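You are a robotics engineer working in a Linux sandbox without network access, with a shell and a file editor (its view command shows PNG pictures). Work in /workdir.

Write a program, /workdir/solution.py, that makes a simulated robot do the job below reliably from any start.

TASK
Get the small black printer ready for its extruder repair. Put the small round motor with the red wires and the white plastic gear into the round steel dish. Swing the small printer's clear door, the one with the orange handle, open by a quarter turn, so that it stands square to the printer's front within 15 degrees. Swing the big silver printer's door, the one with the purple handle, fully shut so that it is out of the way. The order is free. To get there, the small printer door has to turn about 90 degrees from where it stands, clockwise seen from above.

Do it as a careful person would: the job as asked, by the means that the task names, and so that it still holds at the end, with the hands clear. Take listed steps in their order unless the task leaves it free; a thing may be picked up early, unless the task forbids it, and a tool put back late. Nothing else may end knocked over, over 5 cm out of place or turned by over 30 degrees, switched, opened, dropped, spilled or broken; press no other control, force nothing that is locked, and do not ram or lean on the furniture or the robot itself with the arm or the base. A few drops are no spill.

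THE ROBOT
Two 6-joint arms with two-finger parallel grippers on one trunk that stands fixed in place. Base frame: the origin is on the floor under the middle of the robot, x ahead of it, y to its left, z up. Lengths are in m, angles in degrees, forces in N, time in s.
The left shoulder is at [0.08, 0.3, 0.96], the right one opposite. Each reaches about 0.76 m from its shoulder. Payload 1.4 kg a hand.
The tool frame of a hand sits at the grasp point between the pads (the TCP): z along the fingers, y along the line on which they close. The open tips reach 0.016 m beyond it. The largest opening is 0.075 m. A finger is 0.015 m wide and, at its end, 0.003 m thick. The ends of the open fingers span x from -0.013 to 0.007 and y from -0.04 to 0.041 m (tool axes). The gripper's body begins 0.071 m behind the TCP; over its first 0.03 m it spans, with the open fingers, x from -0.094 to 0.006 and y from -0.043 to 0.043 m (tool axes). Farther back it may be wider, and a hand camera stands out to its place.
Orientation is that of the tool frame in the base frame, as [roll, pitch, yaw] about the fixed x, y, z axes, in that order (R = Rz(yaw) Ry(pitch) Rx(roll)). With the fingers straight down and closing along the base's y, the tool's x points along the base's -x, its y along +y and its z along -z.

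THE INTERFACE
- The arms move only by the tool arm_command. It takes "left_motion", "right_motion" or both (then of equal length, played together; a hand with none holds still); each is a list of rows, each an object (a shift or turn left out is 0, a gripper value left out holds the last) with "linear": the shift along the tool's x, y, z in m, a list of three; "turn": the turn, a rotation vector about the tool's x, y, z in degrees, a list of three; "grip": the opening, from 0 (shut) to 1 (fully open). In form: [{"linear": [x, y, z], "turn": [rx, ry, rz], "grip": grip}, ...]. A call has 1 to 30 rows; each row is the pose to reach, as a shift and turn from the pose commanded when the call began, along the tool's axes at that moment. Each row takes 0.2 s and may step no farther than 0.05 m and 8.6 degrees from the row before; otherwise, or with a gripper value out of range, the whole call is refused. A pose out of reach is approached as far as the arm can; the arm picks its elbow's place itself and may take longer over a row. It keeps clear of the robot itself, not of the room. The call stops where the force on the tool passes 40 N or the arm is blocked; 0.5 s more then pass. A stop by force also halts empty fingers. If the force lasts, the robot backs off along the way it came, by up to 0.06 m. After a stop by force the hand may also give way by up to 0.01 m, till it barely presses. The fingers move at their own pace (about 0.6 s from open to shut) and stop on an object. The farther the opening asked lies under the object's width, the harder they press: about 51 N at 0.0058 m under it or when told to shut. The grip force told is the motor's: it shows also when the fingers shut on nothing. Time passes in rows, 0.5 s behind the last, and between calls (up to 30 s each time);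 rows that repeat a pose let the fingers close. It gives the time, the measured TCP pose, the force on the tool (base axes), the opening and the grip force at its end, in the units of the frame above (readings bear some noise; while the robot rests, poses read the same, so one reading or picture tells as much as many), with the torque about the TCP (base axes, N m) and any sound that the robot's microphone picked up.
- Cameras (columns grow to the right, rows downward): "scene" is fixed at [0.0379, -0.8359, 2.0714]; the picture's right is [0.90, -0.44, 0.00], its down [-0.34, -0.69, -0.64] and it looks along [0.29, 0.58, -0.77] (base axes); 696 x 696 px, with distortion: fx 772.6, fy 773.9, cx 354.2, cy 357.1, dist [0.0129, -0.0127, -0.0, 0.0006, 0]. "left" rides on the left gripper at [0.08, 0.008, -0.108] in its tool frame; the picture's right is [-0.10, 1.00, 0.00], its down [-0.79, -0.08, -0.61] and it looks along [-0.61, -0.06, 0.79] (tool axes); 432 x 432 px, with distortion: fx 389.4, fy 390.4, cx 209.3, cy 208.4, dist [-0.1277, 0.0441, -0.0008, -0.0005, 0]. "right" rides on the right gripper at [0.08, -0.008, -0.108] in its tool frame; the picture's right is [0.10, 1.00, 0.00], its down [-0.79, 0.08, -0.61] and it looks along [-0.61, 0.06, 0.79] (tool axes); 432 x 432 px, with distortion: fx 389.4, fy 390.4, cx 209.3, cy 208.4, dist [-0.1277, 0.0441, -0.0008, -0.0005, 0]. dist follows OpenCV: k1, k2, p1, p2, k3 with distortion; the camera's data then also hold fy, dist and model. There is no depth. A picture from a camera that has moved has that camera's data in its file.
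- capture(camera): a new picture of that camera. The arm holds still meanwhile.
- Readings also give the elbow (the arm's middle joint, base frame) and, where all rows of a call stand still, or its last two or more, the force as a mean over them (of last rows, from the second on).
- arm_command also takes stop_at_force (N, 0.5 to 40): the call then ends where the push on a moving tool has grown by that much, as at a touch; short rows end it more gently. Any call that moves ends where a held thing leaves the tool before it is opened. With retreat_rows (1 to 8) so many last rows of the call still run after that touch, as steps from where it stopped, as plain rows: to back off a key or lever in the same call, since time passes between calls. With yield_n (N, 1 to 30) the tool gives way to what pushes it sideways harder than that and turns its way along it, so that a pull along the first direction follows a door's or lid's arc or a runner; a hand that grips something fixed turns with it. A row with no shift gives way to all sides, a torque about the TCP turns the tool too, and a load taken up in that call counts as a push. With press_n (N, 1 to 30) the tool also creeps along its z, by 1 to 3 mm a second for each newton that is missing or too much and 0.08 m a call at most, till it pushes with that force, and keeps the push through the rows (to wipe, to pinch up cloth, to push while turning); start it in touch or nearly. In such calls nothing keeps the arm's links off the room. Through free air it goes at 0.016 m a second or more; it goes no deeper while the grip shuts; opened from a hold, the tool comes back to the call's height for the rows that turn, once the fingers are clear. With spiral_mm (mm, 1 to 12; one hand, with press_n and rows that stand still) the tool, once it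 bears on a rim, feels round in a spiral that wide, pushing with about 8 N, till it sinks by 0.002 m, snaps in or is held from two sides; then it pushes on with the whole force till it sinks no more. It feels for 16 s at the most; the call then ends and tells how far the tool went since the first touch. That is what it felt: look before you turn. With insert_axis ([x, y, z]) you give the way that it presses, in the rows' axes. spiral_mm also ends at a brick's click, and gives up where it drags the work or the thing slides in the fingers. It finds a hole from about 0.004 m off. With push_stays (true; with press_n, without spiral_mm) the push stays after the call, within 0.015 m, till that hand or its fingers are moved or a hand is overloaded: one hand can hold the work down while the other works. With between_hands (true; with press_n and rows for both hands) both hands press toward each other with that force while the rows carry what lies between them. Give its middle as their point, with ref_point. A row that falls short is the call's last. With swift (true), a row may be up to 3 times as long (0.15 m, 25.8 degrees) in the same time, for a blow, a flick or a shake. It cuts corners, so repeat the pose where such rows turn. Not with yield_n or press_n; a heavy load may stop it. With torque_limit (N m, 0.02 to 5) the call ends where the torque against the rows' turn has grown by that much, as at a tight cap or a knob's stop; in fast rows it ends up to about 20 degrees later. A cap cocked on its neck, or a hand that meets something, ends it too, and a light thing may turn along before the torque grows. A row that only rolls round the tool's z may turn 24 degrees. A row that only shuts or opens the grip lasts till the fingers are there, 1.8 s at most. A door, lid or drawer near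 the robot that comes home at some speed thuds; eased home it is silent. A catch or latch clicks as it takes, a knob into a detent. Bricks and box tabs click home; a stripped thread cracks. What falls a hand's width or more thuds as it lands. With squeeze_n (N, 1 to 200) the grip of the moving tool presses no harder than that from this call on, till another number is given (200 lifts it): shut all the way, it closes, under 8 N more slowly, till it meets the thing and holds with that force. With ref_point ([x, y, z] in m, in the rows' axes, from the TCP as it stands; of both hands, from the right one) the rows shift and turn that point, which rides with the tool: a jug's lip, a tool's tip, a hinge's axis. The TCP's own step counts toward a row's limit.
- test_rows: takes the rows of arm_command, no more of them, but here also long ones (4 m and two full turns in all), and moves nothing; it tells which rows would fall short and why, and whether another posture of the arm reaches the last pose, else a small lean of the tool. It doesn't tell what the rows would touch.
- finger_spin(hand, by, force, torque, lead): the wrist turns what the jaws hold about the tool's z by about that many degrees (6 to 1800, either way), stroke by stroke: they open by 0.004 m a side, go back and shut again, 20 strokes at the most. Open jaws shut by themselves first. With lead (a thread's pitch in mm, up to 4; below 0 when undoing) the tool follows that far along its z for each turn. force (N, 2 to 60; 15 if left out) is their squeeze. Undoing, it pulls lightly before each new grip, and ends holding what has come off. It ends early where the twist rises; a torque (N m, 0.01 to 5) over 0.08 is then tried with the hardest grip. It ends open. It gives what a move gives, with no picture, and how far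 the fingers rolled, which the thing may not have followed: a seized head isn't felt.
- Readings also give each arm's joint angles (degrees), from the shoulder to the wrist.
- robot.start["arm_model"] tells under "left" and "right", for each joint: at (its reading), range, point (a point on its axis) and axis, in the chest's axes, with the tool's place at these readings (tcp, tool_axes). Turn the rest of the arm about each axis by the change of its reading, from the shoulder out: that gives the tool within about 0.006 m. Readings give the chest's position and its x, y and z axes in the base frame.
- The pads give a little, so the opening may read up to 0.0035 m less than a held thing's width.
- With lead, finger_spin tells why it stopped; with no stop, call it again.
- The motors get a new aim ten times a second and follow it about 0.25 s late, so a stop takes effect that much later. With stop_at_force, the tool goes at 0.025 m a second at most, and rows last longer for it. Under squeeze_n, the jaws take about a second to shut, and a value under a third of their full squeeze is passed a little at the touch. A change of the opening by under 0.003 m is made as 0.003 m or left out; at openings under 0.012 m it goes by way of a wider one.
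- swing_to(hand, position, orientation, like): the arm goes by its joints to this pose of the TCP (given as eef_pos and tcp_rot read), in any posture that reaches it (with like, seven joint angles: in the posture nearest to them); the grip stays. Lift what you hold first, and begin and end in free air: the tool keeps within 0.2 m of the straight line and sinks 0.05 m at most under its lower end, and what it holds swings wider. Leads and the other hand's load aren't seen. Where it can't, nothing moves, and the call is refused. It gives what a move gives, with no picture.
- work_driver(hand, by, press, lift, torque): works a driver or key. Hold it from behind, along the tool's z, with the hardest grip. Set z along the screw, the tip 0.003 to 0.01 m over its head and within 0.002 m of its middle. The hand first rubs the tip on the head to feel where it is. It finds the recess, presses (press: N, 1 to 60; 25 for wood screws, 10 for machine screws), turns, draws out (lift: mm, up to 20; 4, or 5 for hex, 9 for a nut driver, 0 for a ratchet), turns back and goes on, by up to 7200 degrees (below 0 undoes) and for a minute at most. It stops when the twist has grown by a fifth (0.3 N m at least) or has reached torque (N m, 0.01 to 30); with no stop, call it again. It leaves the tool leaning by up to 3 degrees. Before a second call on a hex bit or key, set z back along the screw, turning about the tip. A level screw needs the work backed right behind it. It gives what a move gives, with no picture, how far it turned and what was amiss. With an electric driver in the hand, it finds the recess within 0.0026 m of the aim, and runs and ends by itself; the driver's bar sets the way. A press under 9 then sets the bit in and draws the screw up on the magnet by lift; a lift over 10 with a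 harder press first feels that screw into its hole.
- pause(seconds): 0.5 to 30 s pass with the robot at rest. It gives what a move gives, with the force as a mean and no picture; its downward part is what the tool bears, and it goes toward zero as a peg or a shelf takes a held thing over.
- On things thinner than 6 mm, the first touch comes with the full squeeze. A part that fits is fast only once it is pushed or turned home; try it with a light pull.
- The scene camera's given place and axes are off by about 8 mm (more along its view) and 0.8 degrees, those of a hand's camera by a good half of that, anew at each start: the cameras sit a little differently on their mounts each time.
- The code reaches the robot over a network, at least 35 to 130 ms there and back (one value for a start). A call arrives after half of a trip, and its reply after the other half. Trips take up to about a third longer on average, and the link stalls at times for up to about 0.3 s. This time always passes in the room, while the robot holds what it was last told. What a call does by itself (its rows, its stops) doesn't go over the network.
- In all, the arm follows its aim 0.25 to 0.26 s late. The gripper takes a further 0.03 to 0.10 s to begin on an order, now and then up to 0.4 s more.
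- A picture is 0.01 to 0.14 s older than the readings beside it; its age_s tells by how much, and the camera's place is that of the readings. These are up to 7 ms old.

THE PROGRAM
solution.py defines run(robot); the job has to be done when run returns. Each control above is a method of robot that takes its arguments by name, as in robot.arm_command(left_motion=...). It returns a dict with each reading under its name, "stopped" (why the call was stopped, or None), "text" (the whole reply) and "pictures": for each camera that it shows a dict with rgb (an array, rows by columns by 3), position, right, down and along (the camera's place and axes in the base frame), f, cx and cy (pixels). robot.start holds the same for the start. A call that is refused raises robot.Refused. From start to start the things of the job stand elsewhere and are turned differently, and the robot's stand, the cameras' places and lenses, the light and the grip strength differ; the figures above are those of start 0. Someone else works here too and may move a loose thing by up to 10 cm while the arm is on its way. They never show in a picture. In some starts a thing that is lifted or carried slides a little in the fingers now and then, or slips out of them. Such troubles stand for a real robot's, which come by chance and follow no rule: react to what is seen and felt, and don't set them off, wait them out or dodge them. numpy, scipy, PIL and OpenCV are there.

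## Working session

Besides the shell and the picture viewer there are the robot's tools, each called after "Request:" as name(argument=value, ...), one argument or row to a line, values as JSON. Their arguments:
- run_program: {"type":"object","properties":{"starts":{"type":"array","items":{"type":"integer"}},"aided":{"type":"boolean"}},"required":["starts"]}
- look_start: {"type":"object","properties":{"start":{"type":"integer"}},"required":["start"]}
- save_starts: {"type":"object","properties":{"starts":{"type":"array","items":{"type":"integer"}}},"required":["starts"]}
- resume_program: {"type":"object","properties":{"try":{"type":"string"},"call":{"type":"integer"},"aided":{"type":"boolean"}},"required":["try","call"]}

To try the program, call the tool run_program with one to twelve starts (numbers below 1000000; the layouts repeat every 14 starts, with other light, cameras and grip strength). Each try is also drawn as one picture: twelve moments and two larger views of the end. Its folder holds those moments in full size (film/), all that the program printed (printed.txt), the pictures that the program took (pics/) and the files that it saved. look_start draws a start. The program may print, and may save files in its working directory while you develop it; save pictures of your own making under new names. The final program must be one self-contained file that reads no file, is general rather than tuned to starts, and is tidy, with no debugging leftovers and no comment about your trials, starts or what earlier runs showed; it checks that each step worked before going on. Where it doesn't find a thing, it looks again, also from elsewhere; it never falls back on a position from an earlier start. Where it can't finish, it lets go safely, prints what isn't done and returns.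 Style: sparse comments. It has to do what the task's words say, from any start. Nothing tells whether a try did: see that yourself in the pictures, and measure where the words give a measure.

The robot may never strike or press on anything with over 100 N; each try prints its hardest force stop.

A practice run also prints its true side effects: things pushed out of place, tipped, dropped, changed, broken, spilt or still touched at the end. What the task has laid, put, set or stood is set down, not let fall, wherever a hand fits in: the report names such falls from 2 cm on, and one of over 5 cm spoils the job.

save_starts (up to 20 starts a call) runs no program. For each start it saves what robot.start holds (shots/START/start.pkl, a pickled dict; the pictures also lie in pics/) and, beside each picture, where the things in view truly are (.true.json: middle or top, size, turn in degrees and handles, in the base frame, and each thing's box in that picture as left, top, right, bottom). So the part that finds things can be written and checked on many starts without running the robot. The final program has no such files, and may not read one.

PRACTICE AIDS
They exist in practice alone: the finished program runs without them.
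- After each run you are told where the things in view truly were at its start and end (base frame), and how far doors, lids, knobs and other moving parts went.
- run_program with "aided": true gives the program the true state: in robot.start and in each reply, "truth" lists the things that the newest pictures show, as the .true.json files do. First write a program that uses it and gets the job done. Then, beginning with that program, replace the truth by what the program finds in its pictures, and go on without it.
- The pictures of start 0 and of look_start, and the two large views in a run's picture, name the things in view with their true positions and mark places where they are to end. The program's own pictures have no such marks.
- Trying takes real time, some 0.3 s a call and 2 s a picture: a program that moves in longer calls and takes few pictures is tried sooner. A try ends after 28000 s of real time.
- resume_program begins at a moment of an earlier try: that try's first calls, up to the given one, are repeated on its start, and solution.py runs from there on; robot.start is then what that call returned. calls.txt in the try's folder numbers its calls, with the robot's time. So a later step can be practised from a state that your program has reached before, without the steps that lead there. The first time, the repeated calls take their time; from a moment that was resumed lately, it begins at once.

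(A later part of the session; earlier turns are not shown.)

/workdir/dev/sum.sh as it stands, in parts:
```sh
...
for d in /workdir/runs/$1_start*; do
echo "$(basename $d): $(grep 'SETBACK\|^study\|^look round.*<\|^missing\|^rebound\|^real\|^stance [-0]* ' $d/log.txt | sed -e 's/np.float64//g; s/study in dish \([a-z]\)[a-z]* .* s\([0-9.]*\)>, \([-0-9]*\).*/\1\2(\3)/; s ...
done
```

```bash
cd /workdir && for d in runs/015_* runs/014_*; do echo == $d; grep -n "" $d/log.txt | sed -e 's/array(//g; s/np.float64//g; s/  */ /g' | grep -E " r t" | tail -n 12 | head -n 9 | cut -c1-170; done; ls runs/015_start33; cat runs/015_start33/printed.txt
```

```text
== runs/015_start29
188: [136] r t182.9 n4 at [ 524.5 -246.8 1044.9] lag [ -2.6 -10.7 0.9] [-0.3 0. -2.4] yaw 7 dn 10 F [-3.2 -1.9 1.6] gap 11.9 
190: [137] r t184.3 n4 at [ 531.4 -222.8 1044.6] lag [-2.6 -8.3 0.7] [-0.3 0.1 -1.9] yaw 5 dn 10 F [-6.6 -1.8 0.2] gap 11.9 
192: [138] r t185.7 n4 at [ 539.2 -200.9 1045.2] lag [-3.1 -7.4 1.2] [-0.2 0. -1.7] yaw 4 dn 10 F [-6.1 -1.8 0.1] gap 11.9 
194: [139] r t187.1 n4 at [ 549. -179.7 1044.9] lag [-3.1 -6.6 0.9] [-0.2 0.1 -1.7] yaw 3 dn 10 F [-7. -1.6 0.1] gap 11.9 
196: [140] r t188.5 n4 at [ 560.2 -158.6 1044.8] lag [-3.2 -5.2 0.9] [-0.1 0. -1.5] yaw 1 dn 10 F [-5.6 -1.7 0. ] gap 11.9 
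198: [141] r t189.9 n4 at [ 572.1 -140.9 1045.2] lag [-3.8 -6.3 1.3] [-0.2 0.4 -1.8] yaw -0 dn 10 F [-8.2 -4. 1. ] gap 11.9 heard: click
200: [142] r t191.3 n4 at [ 572. -139.6 1045.1] lag [-7.5 -9.7 1.3] [-0.2 0.6 -1.6] yaw -1 dn 10 F [-12.4 -6.1 0.6] gap 11.9 
202: [143] r t192.1 n1 at [ 571.5 -140.8 1045.3] lag [-0.5 -1.2 0.2] [-0. -0.1 -0.3] yaw -1 dn 10 F [ 0.3 -0.9 -0.2] gap 11.9 
203: [144] r t193.2 n2 at [ 571.6 -140.9 1045.3] lag [-0.4 -1.3 0.2] [-0. -0.1 -0.3] yaw -1 dn 10 F [-1.9 -1.2 -1. ] gap 37.8 
== runs/015_start30
191: [138] r t197.7 n4 at [ 478.4 -191.5 1048.1] lag [-2.2 -7.9 0.1] [-0.7 0. -1.6] yaw 5 dn 10 F [-6.3 -4. 1. ] gap 11.3 
193: [139] r t199.2 n4 at [ 487.5 -168.7 1048. ] lag [-1.8 -6. 0. ] [-0.7 0. -0.9] yaw 4 dn 10 F [-2.6 -1.5 0.9] gap 11.3 
195: [140] r t200.7 n4 at [ 497.2 -147.6 1048. ] lag [-2.2 -5.2 -0. ] [-0.7 -0.2 -1.1] yaw 3 dn 10 F [-4.8 -2.2 -0.4] gap 10.9 
197: [141] r t202.1 n4 at [ 509.2 -127.5 1048.1] lag [-1.7 -4.7 0.1] [-0.6 -0.1 -0.8] yaw 1 dn 10 F [-8. -3.1 -2.2] gap 10.9 
199: [142] r t203.6 n4 at [ 514.7 -119. 1047.6] lag [ -8.8 -14.7 -0.7] [-0.9 1.1 -3. ] yaw -0 dn 10 F [-19.4 -10.7 0.6] gap 10.9 
201: [143] r t205.1 n4 at [ 521.9 -113.3 1047. ] lag [-15.6 -26.7 -1.8] [-1.1 1.8 -6.4] yaw -2 dn 10 F [-26.4 -12.1 1. ] gap 10.9 heard: click
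203: [144] r t206.6 n4 at [ 522.5 -113.7 1046.8] lag [-19.1 -31.3 -2.2] [-1.1 2.1 -8. ] yaw -2 dn 10 F [-30.7 -12.3 2.3] gap 10.9 
205: [145] r t207.4 n1 at [ 520.5 -115.1 1048.2] lag [-2. -1.4 1.3] [ 0.4 -0.1 -1. ] yaw -2 dn 10 F [2.3 2.6 0.1] gap 10.9 
206: [146] r t208.6 n2 at [ 520.9 -113.4 1048.2] lag [-1.6 0.3 1.3] [ 0.2 0.1 -0.4] yaw -2 dn 10 F [-0.4 0. 0.4] gap 37.8 
== runs/015_start33
231: [163] r t271.1 n4 at [ 446.5 -241.4 1005.2] lag [ 1. 3.3 -3.1] [0.2 0.6 0.4] yaw 15 dn 10 F [5.4 0.5 0.9] gap 37.6 stops so far: 1, the hardest at 40 N
234: [165] r t273.3 n5 at [ 506.2 -229.6 1045.6] lag [-1.5 0.5 -1.7] [ 0. -0.3 0.5] yaw 15 dn 10 F [-6.8 -2.1 -2.5] gap 37.6 stops so far: 1, the hardest at 40 N
235: [166] r t274.5 n3 at [ 534.8 -223.2 1039.6] lag [-2.7 -0.1 -4.2] [-0.1 0.4 0.6] yaw 15 dn 10 F [-4.5 -1.4 -0.8] gap 37.6 stops so far: 1, the hardest at 40 N
236: [167] r t275.5 n2 at [ 557.7 -217.4 1041.2] lag [-3.2 -0.9 -1. ] [-0.1 -0. 0.5] yaw 15 dn 10 F [-6.3 -1.8 -1.5] gap 37.6 stops so far: 1, the hardest at 40 N
237: [168] r t276.7 n2 at [ 557.1 -215. 1041.3] lag [-3.8 1.5 -1. ] [-0.1 -0. 1.2] yaw 15 dn 10 F [-5.1 -1.8 0.5] gap 10.6 stops so far: 1, the hardest at 40 N
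238: [169] r t278.1 n4 at [ 558. -212.4 1040.1] lag [ -7.5 -18.4 -1.3] [-0.4 0.9 -2.2] yaw 14 dn 10 F [-21.6 -9. 0.9] gap 10.6 stops so far: 1, the hardest at 40 N
240: [170] r t279.5 n4 at [ 559.2 -211.9 1038.8] lag [-15.7 -38.1 -2.9] [-1. 3.4 -6.6] yaw 12 dn 10 F [-31.2 -13. 5.6] gap 10.6 stops so far: 1, the hardest at 40 N
242: [171] r t280.3 n1 at [ 558.1 -215.1 1040.5] lag [-1.1 -3.1 1.7] [ 0. 0.2 -0.6] yaw 12 dn 10 F [-1.4 0.3 3.4] gap 10.6 stops so far: 1, the hardest at 40 N
243: [172] r t281.5 n2 at [ 557.9 -214.3 1039.3] lag [-1.3 -2.3 0.4] [-0. 0.4 -0.7] yaw 12 dn 10 F [-3.6 -2. 0.4] gap 37.6 stops so far: 1, the hardest at 40 N
== runs/015_start35
203: [146] r t212.8 n4 at [ 524.8 -320.5 1043.3] lag [-1.5 -5.8 -1.3] [-0.3 0.5 -2.5] yaw 7 dn 10 F [-6.7 -1.1 3.2] gap 11.9 
205: [147] r t214.3 n4 at [ 531.1 -298.2 1043.2] lag [-2. -5.1 -1.4] [-0.2 0.4 -2.4] yaw 5 dn 10 F [-7.2 -0.7 -0.3] gap 11.9 
207: [148] r t215.8 n4 at [ 540.2 -274.5 1043.4] lag [-1.2 -2.5 -1.2] [-0.1 0.1 -2. ] yaw 4 dn 10 F [-8.4 -0.7 -0.1] gap 11.9 
209: [149] r t217.3 n4 at [ 550.1 -253.2 1043.4] lag [-1. -1.5 -1.2] [-0. 0. -1.7] yaw 3 dn 10 F [-6.7 -0.4 0.6] gap 11.9 
211: [150] r t218.8 n4 at [ 560.5 -235. 1043.6] lag [-1.6 -3. -1. ] [ 0. -0.1 -1.5] yaw 1 dn 10 F [-8.9 -1.1 0.3] gap 11.9 
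213: [151] r t220.2 n4 at [ 572.7 -216.5 1043.2] lag [-2. -3.4 -1.3] [-0.1 0.2 -1.7] yaw -0 dn 10 F [-12.3 -3.5 1.1] gap 11.6 heard: click
215: [152] r t221.7 n4 at [ 572.7 -216.2 1043.3] lag [-5.4 -7.6 -1.3] [-0.1 0.5 -1.5] yaw -1 dn 10 F [-14. -4.4 0.8] gap 11.6 
217: [153] r t222.5 n1 at [ 572.3 -217. 1043.5] lag [-0.4 -0.8 0.2] [-0. 0. -0.4] yaw -1 dn 10 F [-3.4 -2.1 2.5] gap 11.6 
218: [154] r t223.8 n2 at [ 572.2 -215.8 1042.5] lag [-0.5 0.3 -0.8] [-0.2 0. -0.5] yaw -1 dn 10 F [-2.6 -0.9 1.2] gap 37.7 
== runs/015_start36
187: [135] r t178.4 n4 at [ 500.1 -260.4 1045.7] lag [ -2.1 -12.6 -1.4] [-1. 0.2 -2.7] yaw 7 dn 10 F [ 0.3 -3. 1.2] gap 11.1 
189: [136] r t179.8 n4 at [ 506.5 -238.3 1045.7] lag [ -2.7 -12.1 -1.5] [-0.9 0.3 -2.9] yaw 5 dn 10 F [-4.2 -1.9 -0.2] gap 11.1 
191: [137] r t181.2 n4 at [ 514.4 -216.9 1045.5] lag [ -3.4 -11.7 -1.7] [-0.9 0.2 -2.4] yaw 4 dn 10 F [-4.4 -2.8 -0.4] gap 11.1 
193: [138] r t182.6 n4 at [ 525.3 -192.8 1045.5] lag [-2.7 -8. -1.7] [-0.8 0.1 -2. ] yaw 3 dn 10 F [-3. -2.3 -0.5] gap 11.1 
195: [139] r t184.0 n4 at [ 536.4 -172.2 1045.8] lag [-2.9 -7. -1.4] [-0.7 0.3 -1.5] yaw 1 dn 10 F [-4.4 -4. -3. ] gap 11.1 
197: [140] r t185.4 n4 at [ 550.3 -152.1 1045.4] lag [-1.9 -5.8 -1.8] [-0.8 0.1 -1.3] yaw -0 dn 10 F [-0.2 -2.1 -1.8] gap 11.1 heard: click
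199: [141] r t186.8 n4 at [ 550.4 -151.2 1045.5] lag [-5.2 -9.4 -1.8] [-0.9 0.6 -1.3] yaw -1 dn 10 F [-10.7 -6.1 -2.3] gap 10.9 
201: [142] r t187.6 n1 at [ 550.2 -152.5 1045.6] lag [-0.2 -1.3 0. ] [-0.1 -0.1 -0.2] yaw -1 dn 10 F [-0.9 -2.2 1.3] gap 10.9 
202: [143] r t188.7 n2 at [ 550.1 -152.4 1045.6] lag [-0.3 -1.2 0. ] [-0.1 0. -0.2] yaw -1 dn 10 F [-1.6 -1.4 0.3] gap 38.0 
== runs/015_start37
199: [144] r t197.8 n4 at [ 441.5 -246.5 1045.6] lag [-1.9 -7. -0.1] [-0.3 -0.2 -1.7] yaw 7 dn 10 F [-6.1 -2.5 -2.3] gap 11.0 
201: [145] r t199.2 n4 at [ 448.7 -223.4 1045.6] lag [-1.6 -5.3 -0.1] [-0.2 0.1 -1.3] yaw 5 dn 10 F [-6.7 -1.1 -2.2] gap 11.0 
203: [146] r t200.7 n4 at [ 456.5 -202.7 1045.8] lag [-2.4 -5.7 0.2] [-0.1 0.2 -1.1] yaw 4 dn 10 F [-5.1 -2.1 -1. ] gap 11.0 
205: [147] r t202.1 n4 at [ 466.4 -181.7 1045.7] lag [-2.3 -5. 0. ] [-0.2 0.1 -1. ] yaw 3 dn 10 F [-7.3 -2.8 -1.2] gap 11.0 
207: [148] r t203.5 n4 at [ 477.3 -162.9 1046. ] lag [-2.8 -5.7 0.3] [-0.1 0.2 -1.3] yaw 1 dn 10 F [-5.6 -2.3 -1.8] gap 11.0 
209: [149] r t204.9 n4 at [ 488.9 -145.3 1045.6] lag [-3.9 -6.9 -0.2] [-0.3 0.3 -1.8] yaw -0 dn 10 F [-8.1 -3.5 0.6] gap 11.0 heard: click
211: [150] r t206.4 n4 at [ 489.1 -144.8 1045.2] lag [ -7.2 -11. -0.6] [-0.4 0.4 -2.3] yaw -1 dn 10 F [-14.4 -7.4 -0.1] gap 11.0 
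213: [151] r t207.2 n1 at [ 488.7 -146.2 1046. ] lag [-0.4 -1.4 0.7] [ 0.1 0. -0.4] yaw -1 dn 10 F [1. 0.8 2.7] gap 10.8 
214: [152] r t208.3 n2 at [ 488.9 -146.6 1046. ] lag [-0.2 -1.8 0.7] [ 0.1 0. -0.4] yaw -1 dn 10 F [0. 0.3 0.5] gap 37.8 
== runs/015_start39
190: [138] r t186.9 n4 at [ 521.1 -251.4 1042.7] lag [ -2.5 -14.3 -0.2] [-1. 0.1 -3. ] yaw 7 dn 10 F [-5.4 -2.7 -0.2] gap 11.7 
192: [139] r t188.4 n4 at [ 527.6 -227.2 1042.5] lag [ -2.7 -11.9 -0.4] [-0.9 0.2 -2.5] yaw 5 dn 10 F [-7.8 -2.5 -0.4] gap 11.7 
194: [140] r t189.8 n4 at [ 535.5 -204.7 1042.7] lag [ -3.2 -10.5 -0.1] [-0.9 0.2 -2.1] yaw 4 dn 10 F [-6.9 -4.5 0.9] gap 11.7 
196: [141] r t191.2 n4 at [ 545.6 -183.1 1043.4] lag [-2.9 -9.4 0.5] [-0.9 0.2 -1.7] yaw 3 dn 10 F [-8. -3.2 0.1] gap 11.7 
198: [142] r t192.6 n4 at [ 556.3 -162.6 1042.7] lag [-3.5 -8.7 -0.2] [-0.8 0.2 -1.4] yaw 1 dn 10 F [-9.1 -3. -0.9] gap 11.7 
200: [143] r t194.0 n4 at [ 569.2 -141.8 1043.4] lag [-3.2 -6.9 0.5] [-0.7 0.1 -1.4] yaw -0 dn 10 F [-3.4 -1. -0.1] gap 11.7 heard: click
202: [144] r t195.4 n4 at [ 569.8 -141.3 1043.2] lag [ -6.2 -10.9 0.4] [-0.9 0.9 -1.6] yaw -1 dn 10 F [-12.4 -6.7 0.3] gap 11.7 
204: [145] r t196.2 n1 at [ 569.6 -142.7 1043.2] lag [-0.2 -1.4 0. ] [-0.1 -0. -0.2] yaw -1 dn 10 F [1.2 1. 0.9] gap 11.7 
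205: [146] r t197.4 n2 at [ 569.6 -142.7 1043.1] lag [-0.2 -1.4 -0.1] [-0.1 -0. -0.3] yaw -1 dn 10 F [-1.7 -0.7 -0.2] gap 37.5 
== runs/015_start40
188: [136] r t194.2 n4 at [ 518.5 -188.4 1040.7] lag [-2.5 -9.9 -0.3] [-0.8 0. -2. ] yaw 7 dn 10 F [-8.9 -2.7 -0.3] gap 11.8 
190: [137] r t195.7 n4 at [ 525.4 -164.5 1041. ] lag [-2.7 -7.5 0.1] [-0.8 0. -1.6] yaw 5 dn 10 F [-8.1 -3.7 0.2] gap 11.8 
192: [138] r t197.2 n4 at [ 533.9 -142.5 1040.9] lag [-2.8 -6.4 -0. ] [-0.7 0. -1.4] yaw 4 dn 10 F [-6.8 -3.3 0.2] gap 11.8 
194: [139] r t198.6 n4 at [ 543.1 -122.4 1040.8] lag [-3.5 -6.6 -0.1] [-0.7 0. -1.2] yaw 3 dn 10 F [-6. -2.2 0.2] gap 11.8 
196: [140] r t200.1 n4 at [ 555.4 -102. 1040.9] lag [-2.6 -5.7 -0.1] [-0.7 0.2 -1.4] yaw 1 dn 10 F [-6.3 -2.7 0.1] gap 11.8 
198: [141] r t201.7 n4 at [ 567.9 -83.2 1040.8] lag [-3. -5.7 -0.1] [-0.6 0.2 -1.1] yaw -0 dn 10 F [-3. -1.5 0.3] gap 11.5 heard: click
200: [142] r t203.2 n4 at [ 567.9 -82. 1041. ] lag [-6.6 -9. 0. ] [-0.8 1.1 -1.3] yaw -1 dn 10 F [-10.8 -5.9 0.5] gap 11.5 
202: [143] r t204.0 n1 at [ 567.7 -83.2 1041.4] lag [-0.2 -1.2 0.4] [-0.1 0.1 -0.3] yaw -1 dn 10 F [-0.4 0. 0.1] gap 11.5 
203: [144] r t205.3 n2 at [ 567.9 -83. 1041.3] lag [ 0. -1. 0.3] [-0.1 0.1 -0.2] yaw -1 dn 10 F [0.3 1.2 0.1] gap 37.8 
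== runs/014_start1
253: [187] r t305.7 n4 at [ 525.8 -248.5 1045. ] lag [ -3.1 -11. 1.2] [ 0.3 0.1 -2.7] yaw 7 dn 10 F [-6.5 -2.5 0.4] gap 11.9 
255: [188] r t307.1 n4 at [ 532.3 -224.8 1045. ] lag [-3.4 -8.8 1.3] [ 0.4 0.2 -2. ] yaw 5 dn 10 F [-7.7 -2.3 0.6] gap 11.9 
257: [189] r t308.5 n4 at [ 540.7 -201.9 1045. ] lag [-3.2 -7. 1.3] [ 0.5 0.1 -1.7] yaw 4 dn 10 F [-8.4 -1.3 -0.4] gap 11.9 
259: [190] r t309.9 n4 at [ 549.6 -181. 1045.1] lag [-4. -6.5 1.4] [ 0.5 -0.1 -1.6] yaw 3 dn 10 F [-7.7 -1.4 -0.3] gap 11.8 
261: [191] r t311.2 n4 at [ 560.6 -160. 1044.9] lag [-4. -5.2 1.3] [ 0.5 -0.2 -1.7] yaw 1 dn 10 F [-9.1 -3.1 -0.2] gap 11.8 
263: [192] r t312.6 n4 at [ 574.2 -140.8 1045.3] lag [-2.7 -4.7 1.6] [ 0.6 -0.1 -1.4] yaw -0 dn 10 F [-6.4 -1.1 -0.7] gap 11.8 heard: click
265: [193] r t314.0 n4 at [ 574.3 -139.2 1045. ] lag [-6.1 -7.8 1.3] [ 0.4 0.2 -1.6] yaw -1 dn 10 F [-13.5 -7.4 -1. ] gap 11.8 
267: [194] r t314.8 n1 at [ 573.9 -140.5 1045.3] lag [-0.5 -1.2 0.3] [ 0.1 -0.1 -0.3] yaw -1 dn 10 F [ 0.6 -0.2 0.3] gap 11.8 
268: [195] r t315.9 n2 at [ 574. -140.1 1045.1] lag [-0.4 -0.9 0.1] [ 0.1 0. -0.2] yaw -1 dn 10 F [-0.6 -1.2 -0.1] gap 37.8 
== runs/014_start10
193: [140] r t237.4 n4 at [ 506.5 -257.3 1041. ] lag [ -2.4 -12.9 0.1] [-0.4 0. -2.7] yaw 7 dn 10 F [-7.3 -2.6 -0.3] gap 11.7 
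195: [141] r t239.0 n4 at [ 513.6 -233.4 1041.3] lag [ -2.5 -10.5 0.4] [-0.3 -0. -2. ] yaw 5 dn 10 F [-7.8 -2.5 0.3] gap 11.6 
197: [142] r t240.4 n4 at [ 522.3 -210.1 1041.3] lag [-2.4 -8.2 0.4] [-0.3 -0. -1.6] yaw 4 dn 10 F [-7.1 -1.5 0.9] gap 11.6 
199: [143] r t241.8 n4 at [ 532.4 -187.9 1041. ] lag [-2.4 -6.4 0.1] [-0.2 -0.2 -1.5] yaw 3 dn 10 F [-8.1 -2.7 -1.1] gap 11.4 
201: [144] r t243.2 n4 at [ 543.8 -168.1 1041.3] lag [-2.4 -6.2 0.4] [-0.2 -0.1 -1.2] yaw 1 dn 10 F [-5.7 -2. -0.6] gap 11.4 
203: [145] r t244.6 n4 at [ 555.8 -150.2 1041.3] lag [-3.1 -7.1 0.4] [-0.2 0.4 -1.4] yaw -0 dn 10 F [-7.5 -2.7 0.6] gap 11.4 heard: click
205: [146] r t246.0 n4 at [ 556. -149.5 1041. ] lag [ -6.4 -10.9 -0. ] [-0.2 0.7 -1.9] yaw -1 dn 10 F [-13.9 -7.5 0.7] gap 11.4 
207: [147] r t246.7 n1 at [ 555.7 -151.5 1041.6] lag [-0.3 -1.9 0.6] [ 0. -0. -0.5] yaw -1 dn 10 F [-1.8 -0.6 0. ] gap 11.3 
208: [148] r t247.9 n2 at [ 555.5 -151. 1041.6] lag [-0.5 -1.5 0.6] [ 0. -0. -0.5] yaw -1 dn 10 F [-0.6 0.2 -0.1] gap 38.4 
== runs/014_start2
220: [154] r t267.4 n4 at [ 473.3 -209.9 1043.8] lag [-1.8 -6.9 0.2] [-0.3 0.1 -1.7] yaw 7 dn 10 F [-4.8 -2.5 -2.5] gap 11.1 
222: [155] r t268.8 n4 at [ 480.1 -187.7 1043.6] lag [-2.1 -6.1 -0. ] [-0.2 0.1 -1.4] yaw 5 dn 10 F [-4.9 -1.5 -1.6] gap 11.1 
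224: [156] r t270.2 n4 at [ 488.9 -165.9 1043.7] lag [-1.9 -5.3 0.1] [-0.2 0.2 -1.1] yaw 4 dn 10 F [-4.8 -2. -0.9] gap 10.9 
226: [157] r t271.6 n4 at [ 499. -146.4 1043.9] lag [-1.9 -6. 0.3] [-0.1 -0. -1.4] yaw 3 dn 10 F [-7.9 -3.5 -0.4] gap 10.9 
228: [158] r t273.1 n4 at [ 510.1 -125.3 1043.7] lag [-2.5 -4.6 0.2] [-0.1 -0.3 -1.1] yaw 1 dn 10 F [-4.5 -2. -1.3] gap 10.9 
230: [159] r t274.5 n4 at [ 521. -110.3 1043.5] lag [-4.3 -8.2 -0.2] [-0.2 0.4 -1.8] yaw -0 dn 10 F [-8.5 -4.3 0.1] gap 10.9 heard: click
232: [160] r t275.9 n4 at [ 521.1 -109.7 1043.1] lag [ -7.7 -12. -0.6] [-0.3 0.8 -2.5] yaw -1 dn 10 F [-12.9 -6.7 0.3] gap 10.9 
234: [161] r t276.7 n1 at [ 520.5 -110.9 1043.9] lag [-0.6 -1.2 0.7] [ 0.1 -0. -0.4] yaw -1 dn 10 F [2.4 2.3 1.4] gap 10.9 
235: [162] r t277.9 n2 at [ 520.8 -111.4 1043.7] lag [-0.3 -1.7 0.5] [ 0. -0. -0.5] yaw -1 dn 10 F [-0.1 -0.6 -0.1] gap 37.8 
== runs/014_start4
188: [136] r t234.3 n4 at [ 530.8 -231.3 1041.4] lag [ -3.8 -14.4 -1. ] [-0.8 0.2 -3. ] yaw 5 dn 10 F [-4.5 -3.1 -0.8] gap 11.9 
190: [137] r t235.7 n4 at [ 539. -208. 1041.3] lag [ -3.6 -12.3 -1.1] [-0.7 0.2 -2.6] yaw 4 dn 10 F [-6.5 -3.7 0.4] gap 11.9 
192: [138] r t237.0 n4 at [ 548.5 -185.6 1041.2] lag [ -3.8 -10.5 -1.2] [-0.7 0.2 -2.1] yaw 3 dn 10 F [-7.8 -2.4 0.3] gap 11.9 
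194: [139] r t238.6 n4 at [ 560.2 -163.4 1041.6] lag [-3.1 -8.3 -0.8] [-0.6 0.3 -1.6] yaw 1 dn 10 F [-1.4 -1. 1.4] gap 11.9 
196: [140] r t240.0 n4 at [ 568.4 -149.7 1041.2] lag [ -7.6 -13.7 -1. ] [-0.8 0.9 -2.2] yaw -0 dn 10 F [-12.4 -6.4 1.1] gap 11.9 
198: [141] r t241.4 n4 at [ 575.3 -140.2 1041.2] lag [-14.6 -22.5 -0.6] [-1.4 1.7 -4.9] yaw -2 dn 10 F [-22.9 -10.2 1.2] gap 11.9 heard: click
200: [142] r t242.8 n4 at [ 575.7 -140.1 1041.1] lag [-18.3 -26.8 -0.5] [-1.5 2.4 -6.1] yaw -2 dn 10 F [-25. -8.8 1.6] gap 11.9 
202: [143] r t243.5 n1 at [ 574.4 -142.2 1041.8] lag [-1.3 -2.1 0.7] [ 0.1 -0.2 -0.8] yaw -2 dn 10 F [1.1 0.3 0.5] gap 11.7 
203: [144] r t244.7 n2 at [ 574.9 -141.2 1041.5] lag [-0.8 -1.2 0.3] [ 0.2 -0.1 -0.2] yaw -2 dn 10 F [0.2 0.3 0.8] gap 37.6 
== runs/014_start6
186: [137] r t180.2 n4 at [ 526.7 -173.5 1038.8] lag [ 1.2 0.8 -0.4] [-0.2 -0.3 -0.4] yaw 7 dn 10 F [-8.2 -1.1 -0.4] gap 11.2 
188: [138] r t181.7 n4 at [ 533.8 -151.8 1038.9] lag [ 0.8 1.1 -0.3] [-0.2 -0.3 -0.9] yaw 5 dn 10 F [-6.3 -2.2 -0.3] gap 11.2 
190: [139] r t183.1 n4 at [ 543.6 -130.9 1038.9] lag [ 1.7 1.1 -0.3] [-0.1 -0.2 -0.8] yaw 4 dn 10 F [-8.8 -3.5 -0.2] gap 11.2 
192: [140] r t184.6 n4 at [ 553.7 -111.4 1039. ] lag [ 1.4 0.5 -0.1] [-0.1 -0.3 -1. ] yaw 3 dn 10 F [-7.8 -3.4 -0.3] gap 11.2 
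194: [141] r t186.0 n4 at [ 564.4 -93.2 1039.3] lag [ 0.4 -0.7 0.1] [-0. -0.4 -1.4] yaw 1 dn 10 F [-8.2 -4.5 1.3] gap 11.2 
196: [142] r t187.4 n4 at [ 572.2 -82.7 1038.4] lag [-5. -8.7 -0.7] [-0.4 0.4 -2.8] yaw -0 dn 10 F [-21.4 -10.5 0.1] gap 11.2 heard: click
198: [143] r t188.9 n4 at [ 572.3 -82.5 1038.4] lag [ -8.3 -13.1 -0.8] [-0.6 0.9 -4.3] yaw -1 dn 10 F [-22.2 -9.2 1. ] gap 11.2 
200: [144] r t189.7 n1 at [ 571.7 -83.8 1039.2] lag [-0.6 -1.3 0.8] [ 0.2 0.1 -0.8] yaw -1 dn 10 F [-5.4 -3.3 0.9] gap 11.2 
201: [145] r t191.3 n2 at [ 571.4 -83.8 1039.6] lag [-0.9 -1.3 1.2] [ 0.2 0.1 -0.8] yaw -1 dn 10 F [-0.6 -0.6 0. ] gap 38.4 
== runs/014_start8
203: [149] r t229.8 n4 at [ 501.1 -254.6 1044.3] lag [ -1.7 -10.3 -1.2] [-0.7 0.2 -2.1] yaw 7 dn 10 F [-6.3 -1.3 -0.1] gap 11.3 
205: [150] r t231.2 n4 at [ 507.4 -232.8 1044.2] lag [-2.7 -9.9 -1.3] [-0.6 0.3 -2.4] yaw 5 dn 10 F [-5.6 -2.1 -0.7] gap 11.3 
207: [151] r t232.6 n4 at [ 515.6 -211.7 1044. ] lag [-3.3 -9.7 -1.5] [-0.5 0.2 -2.2] yaw 4 dn 10 F [-5.9 -1.8 -1.2] gap 11.3 
209: [152] r t234.1 n4 at [ 525.9 -190.1 1044.1] lag [-3.2 -8.3 -1.4] [-0.5 0.3 -1.7] yaw 3 dn 10 F [-5.2 -1.2 -1.3] gap 11.3 
211: [153] r t235.5 n4 at [ 538.1 -168.9 1044.2] lag [-2.6 -6.6 -1.4] [-0.4 0.3 -1.5] yaw 1 dn 10 F [-8.8 -2.9 -0.9] gap 11.3 
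213: [154] r t237.0 n4 at [ 549.8 -150.9 1044.2] lag [-3.8 -7.2 -1.5] [-0.5 0.8 -1.6] yaw -0 dn 10 F [-6.3 -3.8 -0.3] gap 11.0 heard: click
215: [155] r t238.4 n4 at [ 550. -150.6 1043.8] lag [ -7. -11.5 -1.9] [-0.6 1. -1.7] yaw -1 dn 10 F [-13.5 -7.1 -0.9] gap 11.0 
217: [156] r t239.2 n1 at [ 549.8 -152.1 1044.4] lag [-0.1 -1.5 0.6] [ 0. -0. -0.4] yaw -1 dn 10 F [-3.5 -1.5 -0.5] gap 11.0 
218: [157] r t240.4 n2 at [ 549.9 -152.3 1044.4] lag [ 0. -1.7 0.6] [ 0. -0. -0.3] yaw -1 dn 10 F [ 0.2 -0.4 -0.5] gap 38.0 
calls.txt
cap_000.pkl
cap_001.pkl
cap_002.pkl
cap_003.pkl
cap_004.pkl
cap_005.pkl
cap_006.pkl
cap_007.pkl
cap_008.pkl
cap_009.pkl
cap_010.pkl
cap_011.pkl
cap_012.pkl
cap_013.pkl
cap_014.pkl
cap_015.pkl
cap_016.pkl
cap_017.pkl
cap_018.pkl
cap_019.pkl
cap_020.pkl
cap_021.pkl
cap_022.pkl
cap_023.pkl
cap_024.pkl
cap_025.pkl
cap_026.pkl
cap_027.pkl
cap_028.pkl
cap_029.pkl
cap_030.pkl
cap_031.pkl
cap_032.pkl
cap_033.pkl
film
film.png
log.txt
pics
printed.txt
solution.py
```

```bash
cd /workdir && grep -n -E "^\s+\[(14[6-9]|15[0-1]|159|16[0-1])\]" runs/015_start33/log.txt | sed -e 's/  */ /g'; sed -n '140,152p' runs/015_start33/calls.txt | cut -c1-300; grep -c click runs/015_start33/log.txt
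```

```text
207: [146] r t253.3 n4 at [ 540.4 -238. 1036.2] lag [ -5.3 -11.4 -3.3] [-0.3 0.6 -2.4] yaw 1 dn 10 F [-8.3 -1.1 -0.3] gap 10.9 
209: [147] r t254.8 n4 at [ 549.5 -223.6 1035.8] lag [ -8.7 -15.8 -3.7] [-0.3 1.2 -2.8] yaw -0 dn 10 F [-16.3 -6.2 0.3] gap 10.9 
211: [148] r t255.9 n4 at [ 554.7 -217.4 1036.4] lag [-17.5 -27.5 -3.2] [-0.6 1.4 -2.1] yaw -2 dn 10 F [0.8 0.2 0.6] gap 10.9 stopped in row 3 (right hand): the force on the tool passed its limit at 40 N (the readings are from after the stop); the commanded pose is now the measured one heard: click stops so far: 1, the hardest at 40 N
212: [149] r t256.7 n1 at [ 554.7 -217.3 1036.4] lag [0. 0.1 0. ] [ 0. -0. 0.1] yaw -2 dn 10 F [-0.3 -0.5 0.2] gap 10.9 stops so far: 1, the hardest at 40 N
213: [150] r t258.3 n2 at [ 554.7 -217.2 1036.4] lag [0. 0.2 0. ] [ 0. -0. 0.2] yaw -2 dn 10 F [ 0.3 -0.8 0. ] gap 38.0 stops so far: 1, the hardest at 40 N
214: [151] r t259.6 n4 at [ 507.4 -216.5 1042.9] lag [ 2.1 -0.7 -2.2] [-0.1 0.4 -0.1] yaw -2 dn 10 F [6.5 2.3 0.4] gap 38.0 stops so far: 1, the hardest at 40 N
224: [159] r t268.1 n4 at [ 557.2 -214.5 1039.7] lag [ -8.8 -16.6 -1.2] [-0.5 1.4 -2.5] yaw 4 dn 10 F [-19.6 -6.8 -0.8] gap 10.9 stops so far: 1, the hardest at 40 N
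226: [160] r t269.6 n4 at [ 558.7 -214.4 1038.4] lag [-17.6 -36.2 -3. ] [-0.6 3.1 -8.2] yaw 2 dn 10 F [-32.5 -11.4 2.8] gap 10.9 stops so far: 1, the hardest at 40 N
228: [161] r t269.6 n1 at [ 558.7 -214.4 1038.4] lag [0. 0. 0.] [0. 0. 0.] yaw 2 dn 10 F [-32.5 -11.4 2.8] gap 10.9 stops so far: 1, the hardest at 40 N
140 244.8 s arm_command
141 246.3 s arm_command
142 247.7 s arm_command
143 249.1 s arm_command
144 250.5 s arm_command
145 251.9 s arm_command
146 253.3 s arm_command
147 254.8 s arm_command
148 255.9 s arm_command
149 256.7 s arm_command
150 258.3 s arm_command
151 259.6 s arm_command
152 259.8 s test_rows
1
```

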